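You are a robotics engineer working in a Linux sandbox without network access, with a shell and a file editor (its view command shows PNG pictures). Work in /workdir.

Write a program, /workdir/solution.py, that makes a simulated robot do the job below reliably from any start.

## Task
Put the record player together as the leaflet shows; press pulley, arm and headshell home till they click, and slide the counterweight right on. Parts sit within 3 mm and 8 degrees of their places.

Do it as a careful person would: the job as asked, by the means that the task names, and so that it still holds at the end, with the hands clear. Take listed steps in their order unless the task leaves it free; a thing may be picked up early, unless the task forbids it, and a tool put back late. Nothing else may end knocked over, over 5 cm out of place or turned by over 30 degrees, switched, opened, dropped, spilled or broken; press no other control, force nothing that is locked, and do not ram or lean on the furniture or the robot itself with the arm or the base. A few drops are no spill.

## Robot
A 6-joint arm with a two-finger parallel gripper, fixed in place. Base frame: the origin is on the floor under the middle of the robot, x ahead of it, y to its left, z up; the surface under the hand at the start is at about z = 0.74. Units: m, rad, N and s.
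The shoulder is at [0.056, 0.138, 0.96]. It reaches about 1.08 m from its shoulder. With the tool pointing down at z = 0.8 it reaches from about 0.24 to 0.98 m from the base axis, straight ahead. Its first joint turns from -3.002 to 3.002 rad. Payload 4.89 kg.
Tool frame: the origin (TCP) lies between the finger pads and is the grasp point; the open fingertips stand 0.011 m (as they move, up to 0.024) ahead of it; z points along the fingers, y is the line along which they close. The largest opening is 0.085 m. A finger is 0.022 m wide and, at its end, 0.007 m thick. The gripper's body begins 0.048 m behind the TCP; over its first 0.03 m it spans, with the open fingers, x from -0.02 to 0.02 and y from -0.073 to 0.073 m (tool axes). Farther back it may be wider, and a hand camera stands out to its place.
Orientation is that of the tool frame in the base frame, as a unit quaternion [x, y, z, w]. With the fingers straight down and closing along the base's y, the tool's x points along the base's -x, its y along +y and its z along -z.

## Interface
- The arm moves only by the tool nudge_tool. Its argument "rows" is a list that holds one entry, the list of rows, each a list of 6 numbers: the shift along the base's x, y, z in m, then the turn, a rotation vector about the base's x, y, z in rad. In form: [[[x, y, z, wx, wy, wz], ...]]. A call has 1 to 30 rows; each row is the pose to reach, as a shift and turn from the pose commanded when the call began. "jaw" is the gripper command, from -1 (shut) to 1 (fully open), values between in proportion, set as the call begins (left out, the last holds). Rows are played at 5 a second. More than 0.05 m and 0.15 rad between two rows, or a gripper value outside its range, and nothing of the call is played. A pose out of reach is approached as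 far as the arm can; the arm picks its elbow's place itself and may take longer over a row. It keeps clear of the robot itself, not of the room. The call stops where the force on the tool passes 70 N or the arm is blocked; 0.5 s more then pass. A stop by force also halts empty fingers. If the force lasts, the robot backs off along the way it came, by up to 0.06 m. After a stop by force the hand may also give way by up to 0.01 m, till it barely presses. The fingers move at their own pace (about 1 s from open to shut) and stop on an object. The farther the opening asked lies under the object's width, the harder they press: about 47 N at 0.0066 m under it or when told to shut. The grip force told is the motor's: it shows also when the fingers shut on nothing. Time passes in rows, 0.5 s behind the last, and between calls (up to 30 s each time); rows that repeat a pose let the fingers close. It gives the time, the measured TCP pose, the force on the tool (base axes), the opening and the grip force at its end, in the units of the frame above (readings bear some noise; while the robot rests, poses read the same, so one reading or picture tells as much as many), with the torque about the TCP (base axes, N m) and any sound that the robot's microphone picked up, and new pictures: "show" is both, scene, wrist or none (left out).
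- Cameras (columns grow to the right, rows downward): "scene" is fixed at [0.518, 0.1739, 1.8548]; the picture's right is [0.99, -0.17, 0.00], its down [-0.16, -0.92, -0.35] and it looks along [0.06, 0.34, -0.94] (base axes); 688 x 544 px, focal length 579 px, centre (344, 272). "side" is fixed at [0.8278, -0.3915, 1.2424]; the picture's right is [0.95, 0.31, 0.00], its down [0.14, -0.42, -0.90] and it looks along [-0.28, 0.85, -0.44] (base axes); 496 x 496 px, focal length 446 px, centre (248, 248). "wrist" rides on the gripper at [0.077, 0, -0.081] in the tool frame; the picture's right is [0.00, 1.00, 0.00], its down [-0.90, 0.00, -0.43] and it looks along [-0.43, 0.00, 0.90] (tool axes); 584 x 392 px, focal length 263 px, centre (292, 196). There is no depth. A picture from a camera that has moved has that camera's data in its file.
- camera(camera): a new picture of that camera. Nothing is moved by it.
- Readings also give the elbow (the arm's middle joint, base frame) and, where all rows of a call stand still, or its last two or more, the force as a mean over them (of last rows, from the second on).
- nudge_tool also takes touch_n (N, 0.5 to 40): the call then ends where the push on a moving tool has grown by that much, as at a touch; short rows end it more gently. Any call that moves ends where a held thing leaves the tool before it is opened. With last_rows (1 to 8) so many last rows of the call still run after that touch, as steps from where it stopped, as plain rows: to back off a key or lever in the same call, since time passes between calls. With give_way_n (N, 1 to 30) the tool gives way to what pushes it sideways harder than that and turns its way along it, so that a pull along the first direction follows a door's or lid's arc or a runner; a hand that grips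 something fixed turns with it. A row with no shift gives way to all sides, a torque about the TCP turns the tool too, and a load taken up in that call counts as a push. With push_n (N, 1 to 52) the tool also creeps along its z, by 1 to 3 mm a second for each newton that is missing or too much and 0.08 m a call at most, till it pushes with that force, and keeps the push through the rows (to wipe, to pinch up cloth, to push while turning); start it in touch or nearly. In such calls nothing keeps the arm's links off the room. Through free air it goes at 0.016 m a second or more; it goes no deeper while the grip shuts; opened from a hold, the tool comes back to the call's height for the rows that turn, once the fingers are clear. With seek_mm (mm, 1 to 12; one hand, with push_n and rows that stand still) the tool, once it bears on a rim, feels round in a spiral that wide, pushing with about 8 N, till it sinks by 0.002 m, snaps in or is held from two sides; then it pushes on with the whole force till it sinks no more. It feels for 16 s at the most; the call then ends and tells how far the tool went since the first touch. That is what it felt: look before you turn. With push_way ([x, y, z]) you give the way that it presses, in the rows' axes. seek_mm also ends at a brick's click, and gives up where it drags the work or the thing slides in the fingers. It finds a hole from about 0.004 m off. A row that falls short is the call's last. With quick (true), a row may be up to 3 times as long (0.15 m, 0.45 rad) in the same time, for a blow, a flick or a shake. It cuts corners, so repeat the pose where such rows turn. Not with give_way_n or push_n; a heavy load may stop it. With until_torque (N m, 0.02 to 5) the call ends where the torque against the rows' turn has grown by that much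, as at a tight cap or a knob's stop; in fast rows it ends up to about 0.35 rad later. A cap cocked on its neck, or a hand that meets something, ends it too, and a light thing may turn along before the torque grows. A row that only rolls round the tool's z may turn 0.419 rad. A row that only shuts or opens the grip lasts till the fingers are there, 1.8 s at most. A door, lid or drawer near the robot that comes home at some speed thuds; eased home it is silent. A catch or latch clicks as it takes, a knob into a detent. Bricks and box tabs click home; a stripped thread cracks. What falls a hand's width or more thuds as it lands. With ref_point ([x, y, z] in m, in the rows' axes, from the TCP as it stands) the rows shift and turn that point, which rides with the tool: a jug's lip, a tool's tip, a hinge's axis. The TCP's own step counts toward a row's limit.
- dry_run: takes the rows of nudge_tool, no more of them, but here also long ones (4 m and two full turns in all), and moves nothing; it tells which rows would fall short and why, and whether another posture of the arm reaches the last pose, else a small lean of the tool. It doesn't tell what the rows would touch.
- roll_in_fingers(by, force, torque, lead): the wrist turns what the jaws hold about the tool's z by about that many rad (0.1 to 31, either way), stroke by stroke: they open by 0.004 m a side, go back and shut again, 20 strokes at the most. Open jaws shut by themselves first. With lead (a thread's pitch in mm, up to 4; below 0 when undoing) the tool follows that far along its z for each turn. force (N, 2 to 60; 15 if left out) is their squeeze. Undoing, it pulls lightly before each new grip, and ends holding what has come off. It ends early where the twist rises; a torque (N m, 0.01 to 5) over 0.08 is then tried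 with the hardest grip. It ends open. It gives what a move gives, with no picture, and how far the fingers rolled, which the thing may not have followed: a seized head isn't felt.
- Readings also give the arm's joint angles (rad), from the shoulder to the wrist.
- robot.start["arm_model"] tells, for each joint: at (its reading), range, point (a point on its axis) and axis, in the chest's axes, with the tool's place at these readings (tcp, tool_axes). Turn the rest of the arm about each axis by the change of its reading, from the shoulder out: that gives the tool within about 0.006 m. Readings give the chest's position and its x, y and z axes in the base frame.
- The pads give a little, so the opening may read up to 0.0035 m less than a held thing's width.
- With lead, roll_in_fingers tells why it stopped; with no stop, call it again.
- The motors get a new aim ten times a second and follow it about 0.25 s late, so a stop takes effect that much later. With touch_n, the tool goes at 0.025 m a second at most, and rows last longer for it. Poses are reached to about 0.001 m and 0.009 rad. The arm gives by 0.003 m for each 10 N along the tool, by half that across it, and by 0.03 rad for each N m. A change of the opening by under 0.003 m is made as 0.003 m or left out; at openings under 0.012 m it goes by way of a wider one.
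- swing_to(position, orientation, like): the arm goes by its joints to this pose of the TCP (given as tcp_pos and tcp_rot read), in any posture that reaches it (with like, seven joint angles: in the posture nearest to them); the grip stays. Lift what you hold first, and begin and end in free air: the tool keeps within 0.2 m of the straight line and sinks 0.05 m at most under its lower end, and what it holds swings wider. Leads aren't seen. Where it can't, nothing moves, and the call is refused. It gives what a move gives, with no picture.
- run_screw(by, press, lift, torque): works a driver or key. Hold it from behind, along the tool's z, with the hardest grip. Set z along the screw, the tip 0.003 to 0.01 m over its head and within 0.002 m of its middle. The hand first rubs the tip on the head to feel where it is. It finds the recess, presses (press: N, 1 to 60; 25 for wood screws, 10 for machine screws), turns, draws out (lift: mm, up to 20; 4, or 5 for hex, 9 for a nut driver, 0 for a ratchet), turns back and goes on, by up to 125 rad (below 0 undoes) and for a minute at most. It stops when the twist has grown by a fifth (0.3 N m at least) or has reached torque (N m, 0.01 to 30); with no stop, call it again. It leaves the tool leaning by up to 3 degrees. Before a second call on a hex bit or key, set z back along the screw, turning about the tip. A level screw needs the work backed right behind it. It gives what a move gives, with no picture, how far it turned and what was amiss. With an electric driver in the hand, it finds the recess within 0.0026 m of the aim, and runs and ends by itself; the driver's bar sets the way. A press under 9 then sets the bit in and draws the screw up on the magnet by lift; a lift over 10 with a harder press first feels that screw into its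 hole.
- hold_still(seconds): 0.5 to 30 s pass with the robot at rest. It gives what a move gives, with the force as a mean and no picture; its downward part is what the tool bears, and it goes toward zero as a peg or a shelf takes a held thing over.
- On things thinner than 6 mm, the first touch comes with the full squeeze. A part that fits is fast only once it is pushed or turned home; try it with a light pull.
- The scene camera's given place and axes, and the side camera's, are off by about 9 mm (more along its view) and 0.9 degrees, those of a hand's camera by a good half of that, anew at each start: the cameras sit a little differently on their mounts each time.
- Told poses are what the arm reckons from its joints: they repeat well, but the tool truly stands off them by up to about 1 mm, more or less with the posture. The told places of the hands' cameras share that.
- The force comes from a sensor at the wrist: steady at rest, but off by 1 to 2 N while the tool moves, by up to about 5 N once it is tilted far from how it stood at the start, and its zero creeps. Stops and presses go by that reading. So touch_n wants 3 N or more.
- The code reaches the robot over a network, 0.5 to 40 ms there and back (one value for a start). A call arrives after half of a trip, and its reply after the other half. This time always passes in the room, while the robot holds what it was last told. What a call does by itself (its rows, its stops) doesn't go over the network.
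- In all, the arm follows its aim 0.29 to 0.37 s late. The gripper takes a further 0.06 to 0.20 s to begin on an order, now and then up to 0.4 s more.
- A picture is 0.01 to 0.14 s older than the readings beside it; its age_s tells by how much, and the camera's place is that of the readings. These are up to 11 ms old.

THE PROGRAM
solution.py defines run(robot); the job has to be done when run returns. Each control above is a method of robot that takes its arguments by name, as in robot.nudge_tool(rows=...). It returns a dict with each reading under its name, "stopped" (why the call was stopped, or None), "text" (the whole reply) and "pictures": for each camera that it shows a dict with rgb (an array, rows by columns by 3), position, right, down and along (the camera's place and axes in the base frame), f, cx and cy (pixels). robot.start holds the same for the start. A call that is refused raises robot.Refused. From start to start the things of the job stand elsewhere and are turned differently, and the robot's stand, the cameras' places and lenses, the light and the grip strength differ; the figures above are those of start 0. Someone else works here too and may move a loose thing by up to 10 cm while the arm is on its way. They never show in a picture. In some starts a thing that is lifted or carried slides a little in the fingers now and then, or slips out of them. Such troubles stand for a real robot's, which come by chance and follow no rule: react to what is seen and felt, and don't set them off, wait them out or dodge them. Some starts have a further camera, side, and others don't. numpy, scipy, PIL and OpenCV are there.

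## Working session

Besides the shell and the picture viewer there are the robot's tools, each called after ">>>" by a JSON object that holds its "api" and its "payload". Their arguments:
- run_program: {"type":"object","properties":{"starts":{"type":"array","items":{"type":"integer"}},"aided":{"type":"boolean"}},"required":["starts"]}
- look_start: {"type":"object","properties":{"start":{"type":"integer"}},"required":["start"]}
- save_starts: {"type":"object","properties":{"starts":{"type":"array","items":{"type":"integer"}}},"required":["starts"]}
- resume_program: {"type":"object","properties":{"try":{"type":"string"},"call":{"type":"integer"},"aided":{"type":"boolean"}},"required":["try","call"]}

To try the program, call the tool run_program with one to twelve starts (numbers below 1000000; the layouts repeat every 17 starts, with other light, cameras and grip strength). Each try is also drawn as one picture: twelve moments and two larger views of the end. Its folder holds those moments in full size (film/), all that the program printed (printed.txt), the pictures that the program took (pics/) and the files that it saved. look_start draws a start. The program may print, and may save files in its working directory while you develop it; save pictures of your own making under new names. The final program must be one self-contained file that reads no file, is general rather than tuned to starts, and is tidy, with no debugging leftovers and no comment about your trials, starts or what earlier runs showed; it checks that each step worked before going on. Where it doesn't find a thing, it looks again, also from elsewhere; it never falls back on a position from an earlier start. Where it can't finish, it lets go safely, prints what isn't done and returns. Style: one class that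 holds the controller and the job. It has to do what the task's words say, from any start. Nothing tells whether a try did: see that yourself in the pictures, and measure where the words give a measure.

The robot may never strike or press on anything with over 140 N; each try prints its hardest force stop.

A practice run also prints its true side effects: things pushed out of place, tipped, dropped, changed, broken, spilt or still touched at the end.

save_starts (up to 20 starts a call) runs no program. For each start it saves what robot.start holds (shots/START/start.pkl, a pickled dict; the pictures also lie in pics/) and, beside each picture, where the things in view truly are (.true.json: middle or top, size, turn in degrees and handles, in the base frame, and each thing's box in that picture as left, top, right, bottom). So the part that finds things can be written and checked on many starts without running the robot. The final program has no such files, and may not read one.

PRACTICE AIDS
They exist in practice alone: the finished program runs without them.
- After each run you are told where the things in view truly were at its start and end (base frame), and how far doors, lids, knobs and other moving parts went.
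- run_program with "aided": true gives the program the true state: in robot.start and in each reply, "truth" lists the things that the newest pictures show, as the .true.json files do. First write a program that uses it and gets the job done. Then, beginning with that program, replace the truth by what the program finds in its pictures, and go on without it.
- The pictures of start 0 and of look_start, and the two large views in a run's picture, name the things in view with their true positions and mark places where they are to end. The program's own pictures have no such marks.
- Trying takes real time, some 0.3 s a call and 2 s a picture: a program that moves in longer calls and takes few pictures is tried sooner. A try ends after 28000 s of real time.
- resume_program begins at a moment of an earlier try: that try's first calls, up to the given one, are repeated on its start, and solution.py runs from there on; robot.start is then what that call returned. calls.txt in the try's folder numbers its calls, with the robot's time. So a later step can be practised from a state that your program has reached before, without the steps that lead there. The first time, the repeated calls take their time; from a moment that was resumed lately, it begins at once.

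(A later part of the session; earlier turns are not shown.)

```bash
cd /workdir; cat src/20_see.py
```

```text
    # ------------------------------------------------------------------ models

    def build_model(self, name):
        """Samples the sharp edges and the surface of a part."""
        edges, skin = [], []
        solids = SOLIDS[name]

        def arc(frame, radius, z, first=0.0, last=2 * np.pi):
            count = int(np.clip((last - first) * radius / MM, 6, 150))
            a = first + (np.arange(count) + 0.5) / count * (last - first)
            points = np.c_[radius * np.cos(a), radius * np.sin(a), np.full(count, z)]
            edges.append(np.c_[apply(frame, points), np.c_[-np.sin(a), np.cos(a), 0 * a] @ frame[:3, :3].T])

        for solid in solids:
            if solid.radius:
                for end in solid.rims:
                    arc(solid.frame, solid.radius, (solid.low, solid.high)[end][2])
            else:
                corners = np.array(list(itertools.product(*zip(solid.low, solid.high))))
                edges += [self.line(*apply(solid.frame, ends)) for ends in itertools.combinations(corners, 2)
                          if np.not_equal(*ends).sum() == 1]
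            skin.append(self.surface(solid, np.clip(np.median(solid.high - solid.low) / 12, 3 * MM, 9 * MM)))
        if name in SPOKED:
            inner, outer, half = WINDOW
            top = solids[0].high[2]
            for quarter in range(4):
                frame = turn(quarter * 90 * DEG * Z)
                for radius in (inner, outer):
                    arc(frame, radius, top, np.arcsin(half / radius), np.arccos(half / radius))
                for side in (half, -half):
                    ends = [(np.sqrt(radius ** 2 - half ** 2), side, top) for radius in (inner, outer)]
                    edges.append(self.line(*apply(frame, ends)))
        skin = np.vstack(skin)
        if name in SPOKED:
            skin = skin[self.window_depth(skin) < 0]
        return SimpleNamespace(edges=np.vstack(edges), skin=skin, middle=(skin.min(0) + skin.max(0)) / 2,
                               size=np.linalg.norm(np.ptp(skin, axis=0)))

    @staticmethod
    def line(a, b):
        """Points between a and b, each with the line's direction."""
        count = int(np.clip(np.linalg.norm(b - a) / (1.2 * MM), 2, 70))
        share = (np.arange(count) + 1.0) / (count + 1)
        return np.c_[a + share[:, None] * (b - a), np.tile(unit(b - a), (count, 1))]

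    @staticmethod
    def surface(solid, step):
        """Points spread over a solid's surface."""
        axes = [np.linspace(a, b, int(np.ceil((b - a) / step)) + 1) for a, b in zip(solid.low, solid.high)]
        if not solid.radius:
            grid = np.stack(np.meshgrid(*axes), -1).reshape(-1, 3)
            return apply(solid.frame, grid[((grid == solid.low) | (grid == solid.high)).any(1)])
        points = []
        for radius in np.arange(solid.radius, 0, -step):
            a = np.linspace(0, 2 * np.pi, 4 * max(2, int(2 * radius / step)), endpoint=False)
            for z in axes[2] if radius == solid.radius else axes[2][[0, -1]]:
                points.append(np.c_[radius * np.cos(a), radius * np.sin(a), np.full(len(a), z)])
        return apply(solid.frame, np.vstack(points))

    @staticmethod
    def window_depth(points):
        """How far points lie within a window of the platter or the mat."""
        inner, outer, half = WINDOW
        radius = np.hypot(points[..., 0], points[..., 1])
        return np.minimum(np.minimum(radius - inner, outer - radius), np.abs(points[..., :2]).min(-1) - half)

    def cast(self, name, eye, rays):
        """Depth at which each ray from eye first meets the part (all in its frame), and the solid met."""
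        depth, which = np.full(len(rays), np.inf), np.full(len(rays), -1)
        for index, solid in enumerate(SOLIDS[name]):
            start = (eye - solid.frame[:3, 3]) @ solid.frame[:3, :3]
            way = np.asarray(rays) @ solid.frame[:3, :3] + 1e-12
            low, high = (solid.low + 2e-5 - start) / way, (solid.high - 2e-5 - start) / way
            enter, leave = np.minimum(low, high).max(1), np.maximum(low, high).min(1)
            if solid.radius:
                a, b = way[:, 0] ** 2 + way[:, 1] ** 2, way[:, :2] @ start[:2]
                square = b * b - a * (start[:2] @ start[:2] - (solid.radius - 6e-5) ** 2)
                root = np.sqrt(np.maximum(square, 0))
                enter, leave = np.maximum(enter, (-b - root) / a), np.minimum(leave, (-b + root) / a)
            hit = (enter < leave) & (enter > 0) & (enter < depth)
            if name in SPOKED:
                hit &= self.window_depth(start + enter[:, None] * way) < 0
            depth[hit], which[hit] = enter[hit], index
        return depth, which

    def riders(self, name, pose):
        """The finished parts that sit on this one, with their poses."""
        poses = {name: pose}
        for other in self.done:
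            if SEATS[other].on in poses and other != name:
                poses[other] = poses[SEATS[other].on] @ SEATS[other].pose
        return list(poses.items())[1:]

    def in_sight(self, name, pose, eye, points):
        """Which points are not hidden from the eye by the parts that sit on this one."""
        shown = np.ones(len(points), bool)
        for other, other_pose in self.riders(name, pose):
            other_eye = apply(inv(other_pose), eye)
            shown &= self.cast(other, other_eye, apply(inv(other_pose), points) - other_eye)[0] > 0.995
        return shown

    def outline(self, name, pose, view, stride=1):
        """The part's visible edge points: in the base frame, in the picture, and their normals there."""
        camera = self.camera_pose(view)
        eye = apply(inv(pose), camera[:3, 3])
        edges = [self.models[name].edges]
        for solid in SOLIDS[name]:
            if solid.radius and solid.high[2] - solid.low[2] > 2.5 * MM:
                seen_from = apply(inv(solid.frame), eye)
                spread = np.arccos(min(1.0, solid.radius / (np.hypot(*seen_from[:2]) + 1e-9)))
                for a in heading(seen_from) + np.array([spread, -spread]) if spread else ():
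                    ends = [(solid.radius * np.cos(a), solid.radius * np.sin(a), end[2]) for end in (solid.low, solid.high)]
                    edges.append(self.line(*apply(solid.frame, ends)))
        edges = np.vstack(edges)[::stride]
        points = apply(pose, edges[:, :3])
        shown = self.cast(name, eye, edges[:, :3] - eye)[0] > 0.998
        shown &= self.in_sight(name, pose, camera[:3, 3], points)
        shown &= (points - camera[:3, 3]) @ camera[:3, 2] > 0.02
        points, tangents = points[shown], edges[shown, 3:] @ pose[:3, :3].T
        pixels = self.project(view, points)
        along = self.project(view, points + 1e-4 * tangents) - pixels + 1e-12
        return points, pixels, unit(along[:, ::-1] * [-1, 1])

    # ------------------------------------------------------------------ pictures

    def camera_pose(self, view):
        return shift(view.slack) @ view.told @ self.mount

    def project(self, view, points):
        local = apply(inv(self.camera_pose(view)), points)
        return local[..., :2] / np.maximum(local[..., 2:], 0.005) * view.focal + view.centre

    def rays(self, view, pixels):
        pixels = np.asarray(pixels, float)
        local = np.concatenate([(pixels - view.centre) / view.focal, np.ones(pixels.shape[:-1] + (1,))], -1)
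        return local @ self.camera_pose(view)[:3, :3].T

    def onto_level(self, view, pixels, height):
        eye, rays = self.camera_pose(view)[:3, 3], self.rays(view, pixels)
        return eye + rays * (height - eye[2]) / np.minimum(rays[..., 2:], -1e-3)

    @staticmethod
    def usable(view, pixels):
        """Which pixels lie in the picture and are not covered by the gripper."""
        column, row = np.rint(pixels).astype(int).T
        height, width = view.free.shape
        return view.free[row.clip(0, height - 1), column.clip(0, width - 1)]

    @staticmethod
    def nearest_edges(view, pixels, normals, reach):
        """Offset along each normal to the best edge within reach, and that edge's strength."""
        steps = np.arange(-reach - 1, reach + 1.01, 0.25)
        profile = 0
        for aside in (-1, 0, 1):
            at = (pixels + aside * normals[:, ::-1] * [-1, 1])[:, None] + steps[:, None] * normals[:, None]
            profile = profile + cv2.remap(view.image, at.astype(np.float32), None, cv2.INTER_CUBIC) / 3
        slope, steps = np.linalg.norm(profile[:, 4:] - profile[:, :-4], axis=2), steps[3:-3]
        before, here, after = slope[:, :-2], slope[:, 1:-1], slope[:, 2:]
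        merit = np.where((here >= before) & (here > after) & (here > 3),
                         np.sqrt(here) * np.exp(-0.85 * (steps / reach) ** 2), 0)
        best = np.arange(len(pixels)), merit.argmax(1)
        bend = np.minimum(before[best] - 2 * here[best] + after[best], -1e-6)
        offsets = steps[best[1]] + 0.125 * np.clip((before[best] - after[best]) / bend, -1, 1)
        return offsets, np.where(merit[best] > 0, np.minimum(here[best] / 12, 1), 0)

    def edge_terms(self, name, pose, view, reach):
        """Matched edge points: their pixel offsets, strengths, and how each moves with the part."""
        points, pixels, normals = self.outline(name, pose, view)
        keep = self.usable(view, pixels)
        points, pixels, normals = points[keep], pixels[keep], normals[keep]
        if not len(points):
            return points, np.zeros(0), np.zeros(0), np.zeros((0, 3))
        offsets, strengths = self.nearest_edges(view, pixels, normals, reach)
        camera = self.camera_pose(view)
        depth = (points - camera[:3, 3]) @ camera[:3, 2]
        gain = np.c_[normals * view.focal, -((pixels - view.centre) * normals).sum(1)] / depth[:, None]
        return points, offsets, strengths, gain @ camera[:3, :3].T

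    @staticmethod
    def robust_step(jacobian, offsets, strengths, reach, stiffness, strain):
        """One least-squares step that discounts stray edges and is drawn toward a prior."""
        step = np.zeros(jacobian.shape[1])
        for _ in range(6):
            weights = strengths / (1 + ((offsets - jacobian @ step) / max(0.35, reach / 4)) ** 2)
            step = np.linalg.solve(jacobian.T @ (weights[:, None] * jacobian) + stiffness,
                                   jacobian.T @ (weights * offsets) - stiffness @ strain)
        return step

    def refine(self, name, pose, views, doubt, reaches=(5, 3.5, 2.5, 2, 1.5, 1.5), about=None):
        """Fits the part's edges to the pictures, chiefly near the frame about; doubt is how far its six freedoms may go."""
        prior = frame = shift(apply(pose, self.models[name].middle)) if about is None else about
        offset, both = inv(frame) @ pose, np.kron(np.eye(2), frame[:3, :3])
        stiffness = both @ np.diag(1 / np.square(doubt)) @ both.T
        for reach in reaches:
            terms = [self.edge_terms(name, frame @ offset, view, reach) for view in views]
            points, offsets, strengths, gain = (np.concatenate(column) for column in zip(*terms))
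            levers = points - frame[:3, 3]
            if about is not None:
                strengths = strengths / (1 + np.square(levers / 0.1).sum(1))
            step = self.robust_step(np.c_[gain, np.cross(levers, gain)], offsets, strengths, reach, stiffness, twist_between(prior, frame))
            frame = twisted(frame, step)
        return frame @ offset

    def agreement(self, name, pose, views):
        """The share of the part's visible edges that lie right on edges of the pictures."""
        terms = [self.edge_terms(name, pose, view, 1.5) for view in views]
        offsets, strengths = (np.concatenate([term[index] for term in terms]) for index in (1, 2))
        return (((abs(offsets) < 0.7) * strengths).sum() + 10) / (len(offsets) + 15)

    def calibrate(self, plinth, sightings, views):
        """Finds how the camera really sits on the hand, from the plinth's seeming pose in views from all round."""
        count = len(views)
        doubt = np.r_[[0.05] * 3, 0.001, 0.001, 0.2, [0.008] * 3, [0.015] * 3, [0.0002] * 3 * count]
        for reach in (6, 5, 4, 3, 2, 1.5, 1.5, 1.5):
            terms = []
            for index, view in enumerate(views):
                points, offsets, strengths, gain = self.edge_terms("plinth", plinth, view, reach)
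                if reach == 6:
                    offsets = (gain * (apply(sightings[index] @ inv(plinth), points) - points)).sum(1)
                    strengths = np.ones(len(points))
                camera = self.camera_pose(view)
                jacobian = np.zeros((len(points), len(doubt)))
                jacobian[:, :6] = np.c_[gain, np.cross(points - plinth[:3, 3], gain)]
                jacobian[:, 6:9] = -gain @ view.told[:3, :3]
                jacobian[:, 9:12] = -np.cross(points - camera[:3, 3], gain) @ view.told[:3, :3]
                jacobian[:, 12 + 3 * index:15 + 3 * index] = -gain
                terms.append((jacobian, offsets, strengths))
            strain = np.r_[np.zeros(3), np.cross(Z, plinth[:3, 2]), twist_between(np.eye(4), self.mount),
                           np.ravel([view.slack for view in views])]
            step = self.robust_step(*(np.concatenate(column) for column in zip(*terms)), reach,
                                    np.diag(1 / doubt ** 2), strain)
            plinth, self.mount = twisted(plinth, step[:6]), twisted(self.mount, step[6:12])
            for view, slack in zip(views, step[12:].reshape(-1, 3)):
                view.slack = view.slack + slack
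        return plinth
```

```bash
cd /workdir; cat src/30_search.py
```

```text
    # ------------------------------------------------------------------ recognising

    @staticmethod
    def tints(image):
        red, green, blue = cv2.split(np.log(image + 4))
        return np.dstack([red - green, green - blue, green])

    def balance(self, views):
        """Takes the commonest greyish tint in the pictures as the table's."""
        tints = np.vstack([self.tints(view.image)[view.free & (view.image[..., 1] > 35)] for view in views])
        counts, reds, greens = np.histogram2d(tints[:, 0], tints[:, 1], 120, [(-0.25, 0.3), (-0.25, 0.35)])
        row, column = np.unravel_index(cv2.GaussianBlur(counts, (0, 0), 2).argmax(), counts.shape)
        self.grey = np.float32([reds[row:row + 2].mean(), greens[column:column + 2].mean(), 0])

    @staticmethod
    def grain(image):
        """Each pixel's edge direction as a doubled angle, with a length that nears 1 at a clear edge."""
        logs = np.atleast_3d(np.log(image + 20))
        across, down = (np.atleast_3d(cv2.Scharr(logs, cv2.CV_32F, *order)) / 32 for order in ((1, 0), (0, 1)))
        doubled = np.dstack([(across ** 2 - down ** 2).sum(-1), 2 * (across * down).sum(-1)])
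        return doubled / (np.linalg.norm(doubled, axis=-1, keepdims=True) + 0.035 ** 2)

    def interpret(self, view):
        """Adds to a view its edges and, for each pixel, how likely each material is."""
        if hasattr(view, "paints"):
            return
        table = np.float32(list(PAINTS.values()))
        offsets = (self.tints(view.image) - self.grey)[:, :, None] - table[:, :3]
        misfit = np.square(offsets[..., 0] / table[:, 3]) + np.square(offsets[..., 1] / table[:, 4])
        plain = (misfit[..., :3] < 1.5) & view.free[..., None]
        exposure = np.median(offsets[..., :3, 2][plain] if plain.sum() > 500 else offsets[..., 0, 2])
        misfit += np.square((offsets[..., 2] - exposure) / table[:, 5])
        odds = (1 + misfit / 9) ** -6 / table[:, 3:].prod(1)
        odds /= odds.sum(-1, keepdims=True) + 0.5
        odds[..., PAINT["metal"]] += odds[..., PAINT["cream"]] + odds[..., PAINT["table"]]
        grain = self.grain(view.image)
        busy = np.minimum(1, 2.5 * cv2.GaussianBlur(np.linalg.norm(grain, axis=-1) ** 2 * view.free, (0, 0), 6))
        view.paints = np.dstack([odds, busy]) * view.free[..., None]
        view.edges = np.dstack([grain, np.ones_like(busy)]) * view.free[..., None]

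    def overhead(self, views, height, pitch):
        """Materials and edges of all views, laid onto a level plane and averaged."""
        xs, ys = (np.arange(*span, pitch, dtype=np.float32) for span in WORKSPACE)
        total, count = np.zeros((len(ys), len(xs), len(PAINT) + 2), np.float32), np.zeros((len(ys), len(xs), 1), np.float32)
        for view in views:
            self.interpret(view)
            eye = self.camera_pose(view)[:3, 3]
            columns, rows = np.flatnonzero(abs(xs - eye[0]) < 0.55), np.flatnonzero(abs(ys - eye[1]) < 0.55)
            patch = slice(rows[0], rows[-1] + 1), slice(columns[0], columns[-1] + 1)
            points = np.stack(np.meshgrid(xs[columns], ys[rows], [height]), -1)[:, :, 0]
            pixels = np.float32(self.project(view, points))
            paints, image, free = (cv2.remap(cv2.GaussianBlur(layer, (0, 0), pitch / (5 * MM)), pixels, None, cv2.INTER_LINEAR)
                                   for layer in (view.paints, view.image, np.float32(view.free)))
            weight = (cv2.erode(free, np.ones((3, 3))) > 0.99) * np.exp(-np.square((points - eye)[..., :2] / 0.3).sum(-1))
            total[patch] += np.dstack([paints, self.grain(image)]) * np.float32(weight[..., None])
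            count[patch] += weight[..., None]
        return total / (count + 0.005)

    def map_table(self, views):
        """Notes, on a 1 cm grid, how far the table top reaches and how much bare room there is round each place."""
        bare = cv2.medianBlur(np.uint8(self.overhead(views, self.table, 0.01)[..., PAINT["table"]] > 0.25), 3)
        self.bare = 0.01 * cv2.distanceTransform(bare, cv2.DIST_L2, 3)
        _, labels, sizes, _ = cv2.connectedComponentsWithStats(np.uint8(self.bare > 0.015))
        wide = (sizes[labels, cv2.CC_STAT_AREA] > 150) & (labels > 0)
        self.table_top = np.ones(bare.shape)
        if wide.sum() > 1500:
            hull = cv2.fillConvexPoly(0 * bare, cv2.convexHull(cv2.findNonZero(np.uint8(wide))), 1)
            self.table_top = 0.75 * cv2.dilate(hull, np.ones((9, 9))) + 0.25 * cv2.erode(hull, np.ones((5, 5)))
        x, y = np.meshgrid(*(np.arange(*span, 0.01, dtype=np.float32) for span in WORKSPACE))
        self.table_top[abs(np.hypot(x - self.shoulder[0], y - self.shoulder[1]) - 0.72) > 0.38] = 0

    def from_above(self, name, pose, pitch):
        """Weights for the overhead maps that favour this part, in this pose, on a plain background."""
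        half = int(self.models[name].size / 2 / pitch) + 6
        grid = np.mgrid[-half:half + 1, -half:half + 1][::-1].reshape(2, -1).T * pitch
        eye = apply(pose, self.models[name].middle) + 100 * Z
        which = self.cast(name, apply(inv(pose), eye), np.c_[grid, np.full(len(grid), -100)] @ pose[:3, :3])[1]
        which = which.reshape(2 * half + 1, -1)
        inside = np.uint8(which >= 0)
        around = cv2.dilate(inside, np.ones((9, 9))) - cv2.dilate(inside, np.ones((3, 3)))
        weights = np.eye(len(PAINT))[[PAINT[solid.colour] for solid in SOLIDS[name]]][which] * inside[..., None]
        weights[..., PAINT["metal"]] *= 0.3
        weights /= weights.sum()
        ground = -0.5 * weights.sum((0, 1))
        ground[PAINT["metal"]] = 0
        ground[:1 if self.models[name].size > 0.22 else 3] += 0.5
        rims = self.grain(cv2.GaussianBlur(np.float32(which + 1) * 100, (0, 0), 0.6))
        return np.float32(np.dstack([weights + ground * around[..., None] / around.sum(),
                                     rims / np.linalg.norm(rims, axis=-1).sum()]))

    def orientations(self, name, leans, step):
        """The part at each lean, turned about the vertical in steps that move its ends by about step."""
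        span = 90 if name in SPOKED else 360
        for lean in leans:
            count = 1 if name in ROUND and lean % 180 == 0 else int(span * DEG * self.models[name].size / 2 / step)
            for yaw in np.arange(count) * span / count:
                yield turn(yaw * DEG * Z) @ turn(lean * DEG * Y) @ shift(-self.models[name].middle)

    def rested(self, name, pose):
        """The pose raised or lowered until the part lies on the table or on one of the large things."""
        points = apply(pose, self.models[name].skin)
        ground = np.full(len(points), self.table)
        for other in ("tray", "stand", "plinth", "platter", "mat"):
            if other in self.poses and self.models[other].size > self.models[name].size + 0.03:
                slab, local = SOLIDS[other][0], apply(inv(self.poses[other]), points)[:, :2]
                over = np.hypot(*local.T) < slab.radius if slab.radius else (abs(local) < slab.high[:2]).all(1)
                ground[over] = np.maximum(ground[over], self.poses[other][2, 3] + slab.high[2] + (2 * MM if other == "plinth" else 0))
        return shift((ground - points[:, 2]).max() * Z) @ pose

    def proposals(self, name, views, rise):
        """The places at which the part, seen from above in its usual posture, fits best, with their scores."""
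        model = self.models[name]
        pitch = np.clip(model.size / 55, 2.5 * MM, 8 * MM)
        poses = list(self.orientations(name, POSTURES.get(name, (0,))[:1], 3.5 * pitch))
        top = np.percentile(apply(poses[0], model.skin)[:, 2] - apply(poses[0], model.skin)[:, 2].min(), 65)
        height = self.table + (rise or (STAND if name in SPOKED else 0 if model.size > 0.22 else 0.007)) + min(top, 0.06)
        maps = cv2.split(self.overhead(views, height, pitch))
        places = np.stack(np.meshgrid(*(np.arange(*span, pitch, dtype=np.float32) for span in WORKSPACE), [height]), -1)[:, :, 0]
        best, choice = np.zeros(maps[0].shape), np.zeros(maps[0].shape, int)
        for index, pose in enumerate(poses):
            score = sum(cv2.filter2D(layer, -1, weights) for layer, weights in zip(maps, cv2.split(self.from_above(name, pose, pitch)))
                        if abs(weights).sum() > 0.03)
            if name == "leaflet":
                score *= self.faces_robot(pose, places)
            choice[score > best], best = index, np.maximum(score, best)
        if name != "leaflet":
            best *= cv2.resize(self.table_top, best.shape[::-1], interpolation=cv2.INTER_NEAREST)
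        found = []
        while len(found) < 7 and best.max() > 0:
            row, column = np.unravel_index(best.argmax(), best.shape)
            if name == "arm" or not self.taken(places[row, column], name):
                found.append((self.rested(name, shift(places[row, column]) @ poses[choice[row, column]]), best[row, column]))
            cv2.circle(best, (int(column), int(row)), int(max(0.02, model.size / 4) / pitch), -1, -1)
        return found

    def faces_robot(self, pose, places):
        """Whether the leaflet, turned as in the pose, stands at these places so as to be read by the robot."""
        return unit((places - self.shoulder)[..., :2]) @ pose[:2, 1] > np.cos(30 * DEG)

    def taken(self, place, name):
        """Whether the place lies in, or right under, something that is known and that nothing lies on."""
        for other, pose in self.poses.items():
            if other not in (name, "stand"):
                which = self.cast(other, apply(inv(pose), place + Z), [-Z @ pose[:3, :3]])[1][0]
                if which >= (other in ("plinth", "tray") + SPOKED and self.models[name].size < 0.22):
                    return True
        return False

    def likeness(self, name, pose, views, shifts=np.zeros((1, 3))):
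        """How well edges and colours agree with the part at the pose, for each of some small shifts."""
        model = self.models[name]
        middle = apply(pose, model.middle)
        skin = model.middle + 0.92 * (model.skin - model.middle)[np.linspace(0, len(model.skin) - 1, 90).astype(int)]
        stride = int(np.ceil(len(model.edges) / 200))
        edge_sum = edge_count = paint_sum = paint_count = shown = 1e-6
        for view in views:
            self.interpret(view)
            slides = (self.project(view, middle + shifts) - self.project(view, middle))[:, None]
            _, pixels, normals = self.outline(name, pose, view, stride)
            eye = apply(inv(pose), self.camera_pose(view)[:3, 3])
            depth, which = self.cast(name, eye, skin - eye)
            met = apply(pose, eye + np.minimum(depth, 1)[:, None] * (skin - eye))
            which[~self.in_sight(name, pose, apply(pose, eye), met)] = -1
            if not len(pixels) or (which < 0).all():
                continue
            edges = cv2.remap(view.edges, np.float32(pixels + slides), None, cv2.INTER_LINEAR)
            edge_sum += edges[..., 0] @ (normals[:, 0] ** 2 - normals[:, 1] ** 2) + edges[..., 1] @ (2 * normals.prod(1))
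            edge_count += edges[..., 2].sum(1) + edges[..., 2].mean(1) * len(model.edges) / stride / 2
            column, row = np.moveaxis(np.rint(self.project(view, apply(pose, skin[which >= 0])) + slides).astype(int), -1, 0)
            row, column = row.clip(0, view.free.shape[0] - 1), column.clip(0, view.free.shape[1] - 1)
            paints = np.array([PAINT[solid.colour] for solid in SOLIDS[name]])[which[which >= 0]]
            weights = np.where(paints == PAINT["metal"], 0.3, 1.0)
            paint_sum += view.paints[row, column, paints] @ weights
            paint_count += view.free[row, column] @ weights
            shown += edges[..., 2].mean(1)
        return (1.2 * edge_sum / edge_count + 0.4 * paint_sum / paint_count) * np.minimum(1, shown / 1.2)

    def match(self, name, guesses, views, reach):
        """The best fit of the part near any of the guessed poses, and its likeness."""
        step = max(reach / 10, 1.5 * MM)
        shifts = np.mgrid[-reach:reach + 1e-6:step, -reach:reach + 1e-6:step, 0:1].reshape(3, -1).T
        ranked = []
        for guess in guesses:
            scores = self.likeness(name, guess, views, shifts)
            ranked.append((scores.max(), shift(shifts[scores.argmax()]) @ guess))
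        ranked.sort(key=lambda entry: -entry[0])
        rise, lean = (0.005, 0.15) if name in SEATS else (1e-4, 1e-4) if self.calibrated else (0.005, 0.005)
        fits = [self.refine(name, pose, views, [0.005, 0.005, rise, lean, lean, 0.15], (4, 3, 2, 1.5, 1.5)) for _, pose in ranked[:5]]
        return max(((pose, self.likeness(name, pose, views)[0]) for pose in fits), key=lambda entry: entry[1])

    def wiggle(self, name, pose, likeness, views):
        """Seeks a better fit of a part that may lean in any way, by tilting it to and fro."""
        model = self.models[name]
        centre, rise = shift(model.middle), model.size / 15
        shifts = np.mgrid[-8:9:2, -8:9:2, 0:1].reshape(3, -1).T * MM
        axes = [apply(turn(yaw * DEG * Z), X) for yaw in range(0, 360, 45)] + ([Z, -Z] if name not in SPOKED else [])
        for _ in range(3):
            ranked = []
            for axis, tilt, height in itertools.product(axes, (12 * DEG, 30 * DEG), (-rise / 2, 0, rise)):
                guess = twisted(pose @ centre, np.r_[height * Z, tilt * axis]) @ inv(centre)
                scores = self.likeness(name, guess, views, shifts)
                ranked.append((scores.max(), shift(shifts[scores.argmax()]) @ guess))
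            reaches = np.geomspace(np.clip(50 * model.size, 3, 10), 1.5, 7)
            fits = [self.refine(name, guess, views, [0.005, 0.005, 0.01, 0.3, 0.3, 0.3], reaches)
                    for guess in [pose] + [guess for _, guess in sorted(ranked, key=lambda entry: -entry[0])[:8]]]
            best = max(((fit, self.likeness(name, fit, views)[0]) for fit in fits), key=lambda entry: entry[1])
            if best[1] < likeness + 0.02:
                break
            pose, likeness = best
        return pose, likeness

    def guesses(self, name, place):
        """Every way in which the part could lie with its middle over the place."""
        step = np.clip(self.models[name].size / 25, 5 * MM, 12 * MM)
        poses = [self.rested(name, shift(place) @ pose) for pose in self.orientations(name, POSTURES.get(name, (0,)), step)]
        if name == "leaflet":
            poses = [pose for pose in poses if self.faces_robot(pose, place)] or poses
        if name == "arm" and name in self.brought:
            pivoted = [self.seat_pose(name) @ turn(yaw * DEG * Z) for yaw in range(0, 360, 8)]
            poses += [pose for pose in pivoted if np.linalg.norm((apply(pose, self.models[name].middle) - place)[:2]) < 0.04]
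        if name in SPOKED:
            poses += [shift((self.table + STAND - pose[2, 3]) * Z) @ pose for pose in poses]
        return poses + [pose for pose in self.homes(name) if np.linalg.norm((apply(pose, self.models[name].middle) - place)[:2]) < 0.04]

    def homes(self, name):
        """The part's pose in its holder on the tray and, once it has been brought there, in its seat."""
        poses = [self.poses["tray"] @ HOLDERS[name]] if name in HOLDERS and "tray" in self.poses else []
        return poses + ([self.seat_pose(name)] if name in self.brought else [])

    def best_views(self, name, pose, views, most=3):
        """The views that show most of the part, and largest."""
        points = apply(pose, self.models[name].skin[::7])
        worth = [self.usable(view, self.project(view, points)).mean() ** 2 / np.linalg.norm(view.told[:3, 3] - points.mean(0))
                 for view in views]
        return [views[index] for index in np.argsort(worth)[::-1][:most] if worth[index] > 0]

    def bore_down(self, pose, views):
        """How clearly the pictures show the pulley's bore at its foot and its groove near the top; below 0 for the reverse."""
        def shades(view, radius, angles, height):
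            points = np.c_[radius * np.cos(angles), radius * np.sin(angles), np.full(len(angles), height)] * MM
            pixels = np.float32(self.project(view, apply(pose, points))[None])
            return cv2.remap(view.image[..., 1], pixels, None, cv2.INTER_LINEAR)[0] + 4

        around, evidence = np.arange(12) * 30 * DEG, 0.0
        for view, (end, groove, side) in itertools.product(views, ((0, 3.1, -1), (14, 11, 1))):
            eye = unit(apply(inv(pose), self.camera_pose(view)[:3, 3]) - end * MM * Z)
            if not self.usable(view, self.project(view, apply(pose, self.models["pulley"].skin))).all():
                continue
            if side * eye[2] > 0.35:
                darkness = np.percentile(shades(view, 1.3, around, end), 25) / np.median(shades(view, 4.7, around, end))
                evidence += eye[2] * (min(1, darkness) - 0.72)
            if abs(eye[2]) < 0.7:
                band = [np.log(shades(view, 7, heading(eye) + np.linspace(-0.6, 0.6, 5), groove + step)).mean() for step in (-1.5, 0, 1.5)]
                evidence += 2 * side * np.dot(band, [0.5, -1, 0.5])
        return evidence

    def settled(self, name, pose, likeness, views):
        """The fit made level and laid on its support, if the pictures allow that."""
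        model = self.models[name]
        centred, up = pose @ shift(model.middle), pose[2, :3]
        own = np.eye(3)[abs(up).argmax()] * np.sign(up[abs(up).argmax()])
        if name in ROUND and abs(up[2]) < 0.7:
            own = unit(up * [1, 1, 0])
        if angle_between(up, own) > 3 * DEG + 4 * MM / model.size or (name == "arm" and not own[2]):
            return pose, likeness
        level = aligned(centred, own, Z) @ shift(-model.middle)
        lying = self.rested(name, level)
        rests = abs(lying[2, 3] - level[2, 3]) < 2 * MM
        level = self.refine(name, lying if rests else level, views, [0.002, 0.002, 5e-5 if rests else 0.002, 1e-4, 1e-4, 0.1], (2, 1.5, 1.5))
        level_likeness = self.likeness(name, level, views)[0]
        return (level, level_likeness) if level_likeness > likeness - 0.05 else (pose, likeness)
```

```bash
cd /workdir; cat src/40_plan.py
```

```text
    # ------------------------------------------------------------------ reach and room

    def joints(self, tools):
        """The six joint angles for tool poses, with NaN where the arm cannot or should not go."""
        axis = tools[..., :3, 2]
        x, y, z = np.moveaxis(tools[..., :3, 3] - 0.242 * axis - self.shoulder, -1, 0)
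        with np.errstate(invalid="ignore"):
            pan = np.arctan2(y, x) - np.arcsin(0.134 / np.hypot(x, y))
            out, side = np.stack([np.cos(pan), np.sin(pan), 0 * pan], -1), np.stack([-np.sin(pan), np.cos(pan), 0 * pan], -1)
            pitch = np.arctan2(-(axis * out).sum(-1), -axis[..., 2])
            far, high = np.sqrt(x * x + y * y - 0.134 ** 2) - 0.1 * np.cos(pitch), z + 0.1 * np.sin(pitch)
            elbow = np.arccos((far ** 2 + high ** 2 - 0.425 ** 2 - 0.392 ** 2) / (2 * 0.425 * 0.392))
            lift = np.arctan2(far, high) - np.arctan2(0.392 * np.sin(elbow), 0.425 + 0.392 * np.cos(elbow))
            roll = np.arctan2((tools[..., :3, 0] * side).sum(-1), (tools[..., :3, 1] * side).sum(-1))
            angles = np.stack([pan, lift, elbow, pitch, np.arccos((axis * side).sum(-1)), roll], -1)
            inner = np.interp(np.arctan2(y, x) / DEG, (-60, -40, 40, 60, 100), (0.37, 0.29, 0.29, 0.39, 0.45))
            fine = (elbow > 0.22) & (far > 0.19) & (np.hypot(x, y) > inner) & (abs(roll) < 2.98) & (abs(pan) < 2.5)
        return np.where(fine[..., None], angles, np.nan)

    @staticmethod
    def tool_turn(angles):
        pan, _, _, pitch, yaw, roll = angles
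        return turn(pan * Z) @ turn(pitch * Y) @ turn((90 * DEG - yaw) * X) @ DOWN @ turn(roll * Z)

    def within_reach(self, tool):
        """The tool pose, moved toward or away from the robot as little as is needed to reach it."""
        out = unit((tool[:3, 3] - self.shoulder) * [1, 1, 0])
        tools = np.array([shift(out * step * sign) @ tool for step in np.arange(0, 0.3, 0.005) for sign in (-1, 1)])
        reached = np.isfinite(self.joints(tools)[:, 0])
        return tools[reached.argmax()]

    @staticmethod
    def fingertip(width):
        """How far the fingertips stand ahead of the tool's origin at this opening."""
        return np.sqrt(0.0575 ** 2 - (width / 2 - 0.0057) ** 2) - 0.033

    def hand(self, width):
        """Boxes, in the tool frame, round the fingers at this opening, the gripper's body and the camera."""
        half, tip = width / 2 / MM, self.fingertip(width) / MM
        finger = [((-11, 11), (half, half + 7.5), (tip - 37, tip)), ((-11, 11), (half, half + 15), (tip - 45, tip - 21)),
                  ((-14, 14), (half, half + 25), (tip - 52, tip - 36)), ((-14, 14), (half, half + 33), (tip - 64, tip - 43)),
                  ((-21, 21), (0, max(half + 33, 63)), (-80, -47)), ((-21, 21), (0, 73), (-105, -60))]
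        boxes = finger + [(xs, (-ys[1], -ys[0]), zs) for xs, ys, zs in finger]
        boxes += [((-50, 42), (-42, 42), (-150, -76)), ((42, 112), (-28, 28), (-130, -66))]
        return [block(*box, "black") for box in boxes]

    def hand_points(self, width):
        key = round(width, 4)
        if key not in self.hands:
            self.hands[key] = np.vstack([self.surface(box, 4 * MM if box.high[2] > 0 else 16 * MM) for box in self.hand(width)])
        return self.hands[key]

    def distance(self, name, pose, points):
        """Each point's distance from the part; it is negative inside."""
        result = np.full(points.shape[:-1], np.inf)
        for solid in SOLIDS[name]:
            local = apply(inv(pose @ solid.frame), points)
            beyond = np.maximum(solid.low - local, local - solid.high)
            if solid.radius:
                beyond = np.stack([np.hypot(local[..., 0], local[..., 1]) - solid.radius, beyond[..., 2]], -1)
            apart = np.linalg.norm(np.maximum(beyond, 0), axis=-1) + np.minimum(beyond.max(-1), 0)
            result = np.minimum(result, np.maximum(apart, self.window_depth(local)) if name in SPOKED else apart)
        return result

    def room(self, points, skip=(), limit=0.03):
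        """Each point's distance from the table and from all known things, counted up to the limit."""
        result = np.minimum(points[..., 2] - self.table, limit)
        low, high = points.reshape(-1, 3).min(0, initial=9), points.reshape(-1, 3).max(0, initial=-9)
        for name, pose in self.poses.items():
            model = self.models[name]
            middle = apply(pose, model.middle)
            if name not in skip and np.linalg.norm(np.maximum(0, np.maximum(low - middle, middle - high))) < model.size / 2 + limit:
                local = apply(inv(pose), points)
                near = ((local > model.skin.min(0) - limit) & (local < model.skin.max(0) + limit)).all(-1)
                result[near] = np.minimum(result[near], self.distance(name, pose, points[near]))
        return result

    def clearance(self, tools, points, skip=(), limit=0.03):
        """For each tool pose, the least room round points of the tool frame and round the wrist."""
        world = np.einsum("nij,pj->npi", tools[:, :3, :3], points) + tools[:, None, :3, 3]
        pan, _, _, pitch = np.nan_to_num(self.joints(tools)).T[:4]
        wrist = tools[:, :3, 3] - 0.242 * tools[:, :3, 2]
        knuckle = wrist - 0.1 * np.c_[np.cos(pan) * np.cos(pitch), np.sin(pan) * np.cos(pitch), -np.sin(pitch)]
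        links = np.stack([wrist + 0.06 * tools[:, :3, 2], wrist, knuckle, knuckle - 0.13 * np.c_[-np.sin(pan), np.cos(pan), 0 * pan]], 1)
        return np.minimum(self.room(world, skip, limit).min(1), self.room(links, skip, limit + 0.07).min(1) - 0.07)

    # ------------------------------------------------------------------ grips

    def grips(self, name):
        """All ways to hold the part: the tool pose in the part's frame, the width held, the depth of the bite and a cost."""
        if name not in self.grip_lists:
            grips = []
            for line in HANDLES[name]:
                along = np.linspace(-line.length / 2, line.length / 2, 25)
                tip = self.fingertip(line.width)
                for slant, aside, past in itertools.product(line.slants, np.arange(-12, 13, 3) * MM, np.arange(-4, 17, 1.5) * MM):
                    tool = turn(slant * DEG * Y) @ DOWN @ shift(aside, 0, past - tip)
                    local = apply(inv(tool), along[:, None] * Z)
                    hold = np.clip(np.minimum(PAD - abs(local[:, 0]), tip - local[:, 2]) / (3 * MM), 0, 1)
                    share = hold.mean() * line.length / min(line.length, 0.014)
                    if share > 0.15:
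                        bite = (tip - local[hold > 0, 2]).max()
                        for spin in line.spins:
                            frame = line.frame @ turn(spin * DEG * Z)
                            lever = np.linalg.norm(frame[:3, 3] - self.models[name].middle * (name != "arm"))
                            cost = line.cost + 1.2 * max(0, 1 - share) + 20 * abs(aside) + 8 * abs(past - 0.006) + 6 * lever
                            pivot_hidden = name == "arm" and line.width < THIN and inv(frame @ tool)[0, 3] < 0
                            cost += 1.5 * max(0, 1 - bite / 0.006) ** 2 + 1.5 * pivot_hidden
                            grips.append((frame @ tool, line.width, bite, cost))
            self.grip_lists[name] = [np.array(column) for column in zip(*grips)]
        return self.grip_lists[name]

    def alikes(self, name, pose):
        """The poses that differ from this one only by the part's symmetry."""
        if name in ROUND:
            level = np.cross(Z, pose[:3, 2])
            if np.linalg.norm(level) > 0.02:
                pose = aligned(pose, Y, level) if pose[:3, 1] @ level > 0 else aligned(pose, Y, -level)
        count = 24 if name in ROUND else 4 if name in SPOKED else 1
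        return np.array([pose @ turn(2 * np.pi * index / count * Z) for index in range(count)])

    def effort(self, tools, widths):
        """A cost for the arm's posture; it is infinite out of reach, at a steep slant or in the table."""
        angles = self.joints(tools)
        slant = np.arccos(np.clip(-tools[..., 2, 2], -1, 1))
        lowest = tools[..., 2, 3] + tools[..., 2, 2] * self.fingertip(widths) - PAD * abs(tools[..., 2, 0])
        cost = 0.9 * slant + 0.5 * slant ** 2 + 0.08 * abs(angles[..., 5]) + 2 * np.maximum(0, 0.45 - angles[..., 2])
        cost += np.maximum(0, abs(angles[..., 5]) - 2.6)
        for failed in self.shunned:
            apart = (tools - failed)[..., :3, :] / [0.4, 0.4, 0.4, 0.015]
            cost += 1.2 * np.exp(-np.square(apart).sum((-1, -2)))
        return np.where(np.isfinite(cost) & (slant < 62 * DEG) & (lowest > self.table + 0.8 * MM), cost, np.inf)

    def stances(self, name, pose, among=True):
        """The poses alike to this one and the effort of each grip on each; it is infinite where the fingertips have no room."""
        grips, widths = self.grips(name)[:2]
        poses = self.alikes(name, pose)
        efforts = np.full((len(grips), len(poses)), np.inf)
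        for width in np.unique(widths):
            chosen, tips = (widths == width) & among, self.hand_points(width + 4 * MM)
            tools = poses @ grips[chosen, None]
            effort = self.effort(tools, width)
            room = self.clearance(tools[effort < np.inf], tips[tips[:, 2] > 0][::5], (name,), 0.002)
            effort[effort < np.inf] += np.where(room > 0.8 * MM, 0, np.inf)
            efforts[chosen] = effort
        return SimpleNamespace(poses=poses, efforts=efforts, least=efforts.min(1))

    def stance(self, name, stances, index):
        """The best of the stances for the grip of this index, judged by the whole hand: its cost, the pose and the opening."""
        grip, width = (column[index] for column in self.grips(name)[:2])
        order = np.argsort(stances.efforts[index])[:np.isfinite(stances.efforts[index]).sum()]
        poses, efforts = stances.poses[order], stances.efforts[index, order]
        shut = self.clearance(poses @ grip, self.hand_points(width), (name,), 0.008)
        best = np.inf, None, None
        for gap in (0.008, 0.005, 0.003, 0.002):
            points, viable = self.hand_points(width + 2 * gap), shut > 0.8 * MM
            if viable.any() and self.distance(name, np.eye(4), apply(grip, points)).min() > 1.2 * MM:
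                free = np.minimum(shut[viable], self.clearance(poses[viable] @ grip, points, (name,), 0.008))
                costs = np.where(free > 0.8 * MM, efforts[viable] + 0.6 * np.exp(-free / 0.002) + 0.0012 / gap - 0.15, np.inf)
                if costs.min() < best[0]:
                    best = costs.min(), poses[viable][costs.argmin()], width + 2 * gap
            if best[0] < efforts[0] + 0.1:
                break
        stances.least[index] = best[0]
        return best

    def carry_plan(self, name, start, goal, patience=200):
        """The best grip with which the part can be both taken and left in these stances, if there is one."""
        grips, widths, bites, costs = self.grips(name)
        bounds = costs + start.least + goal.least
        best = SimpleNamespace(cost=np.inf)
        for index in np.argsort(bounds)[:patience]:
            if bounds[index] >= best.cost - 0.03:
                break
            first, take, opening = self.stance(name, start, index)
            if costs[index] + first + goal.least[index] < best.cost:
                second, leave, release = self.stance(name, goal, index)
                if costs[index] + first + second < best.cost:
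                    best = SimpleNamespace(cost=costs[index] + first + second, grip=grips[index], width=widths[index],
                                           bite=bites[index], take=take, opening=opening, leave=leave, release=release)
        return best if np.isfinite(best.cost) else None

    def free_spots(self, name):
        """Bare places on the table, handy to the arm, at which the part can be put down."""
        spots = []
        for radius, azimuth in itertools.product(np.arange(0.4, 0.8, 0.03), np.arange(-70, 110, 4) * DEG):
            spot = np.array([self.shoulder[0] + radius * np.cos(azimuth), self.shoulder[1] + radius * np.sin(azimuth), self.table])
            column, row = ((spot[:2] - np.array(WORKSPACE)[:, 0]) / 0.01).round().astype(int)
            if 0 <= row < self.bare.shape[0] and 0 <= column < self.bare.shape[1]:
                others = [np.linalg.norm(apply(pose, self.models[other].skin)[:, :2] - spot[:2], axis=1).min()
                          for other, pose in self.poses.items() if other != name]
                spots.append((min(self.bare[row, column], 0.14, *others) - 0.2 * abs(radius - 0.58), spot))
        chosen = []
        for _, spot in sorted(spots, key=lambda entry: -entry[0]):
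            if len(chosen) < 3 and all(np.linalg.norm(spot - other) > 0.1 for other in chosen):
                chosen.append(spot)
        return chosen

    def stopovers(self, name):
        """Groups of poses in which the part can be left to be taken anew, the more useful ones first."""
        if name == "arm":
            yield [shift(SEATS[name].short * Z) @ self.seat_pose(name) @ turn(yaw * DEG * Z) for yaw in range(30, 301, 30)], True
        leans = [turn(lean * DEG * Y) for lean in STOPOVERS.get(name, (0,))] + [shift(-self.poses[name][:3, 3]) @ self.poses[name]]
        for lean, spot in itertools.product(leans, self.free_spots(name)):
            yaws = (0,) if name in ROUND and lean[2, 2] == 1 else np.arange(8) * 45 * DEG
            poses = [shift(spot) @ turn((heading(spot - self.shoulder) + yaw) * Z) @ lean @ shift(-self.models[name].middle) for yaw in yaws]
            poses = [self.rested(name, pose) for pose in poses]
            yield [pose for pose in poses if self.room(apply(pose, self.models[name].skin) + 0.02 * Z, (name,)).min() > 0.019], False

    def releases(self, name, pose):
        """Poses from which the part settles into this one when let go, with a cost; the later ones need less turning over."""
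        centre = shift(self.models[name].middle)
        up = max((alike[2, :3] for alike in self.alikes(name, self.poses[name])), key=lambda up: up @ pose[2, :3])
        yield pose, 0
        yield shift(4 * MM * Z) @ pose, 0.2
        if 50 * DEG < angle_between(up, pose[2, :3]) < 130 * DEG:
            leaning = twisted(pose @ centre, np.r_[0, 0, 0, 30 * DEG * unit(np.cross(pose[:3, :3] @ up, Z))]) @ inv(centre)
            for drop in (4 * MM, 12 * MM):
                yield shift(drop * Z) @ self.rested(name, leaning), 0.8 + 40 * drop

    def next_move(self, name):
        """How to carry the part to its seat or, failing that, to a place from where that is easier; and whether to its seat."""
        start = self.stances(name, self.poses[name])
        goal = self.stances(name, shift(-SEATS[name].short * self.way_in(name)) @ self.seat_pose(name))
        plan = self.carry_plan(name, start, goal)
        if plan:
            return plan, True
        for last in (True, False):
            for poses, in_seat in self.stopovers(name):
                if start.least.min() == np.inf:
                    break
                plans = []
                for pose in poses:
                    for release, cost in [(pose, 0)] if in_seat else self.releases(name, pose):
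                        there = self.carry_plan(name, start, self.stances(name, release, start.least < np.inf), 60)
                        if there:
                            onward = last and self.carry_plan(name, self.stances(name, pose, goal.least < np.inf), goal, 30)
                            plans += [(cost + there.cost + (last and onward.cost), there)] if onward or not last else []
                            break
                if plans:
                    return min(plans, key=lambda entry: entry[0])[1], in_seat
        return None, False

    def seat_pose(self, name):
        return self.poses[SEATS[name].on] @ SEATS[name].pose

    def way_in(self, name):
        return self.poses[SEATS[name].on][:3, :3] @ SEATS[name].way
```

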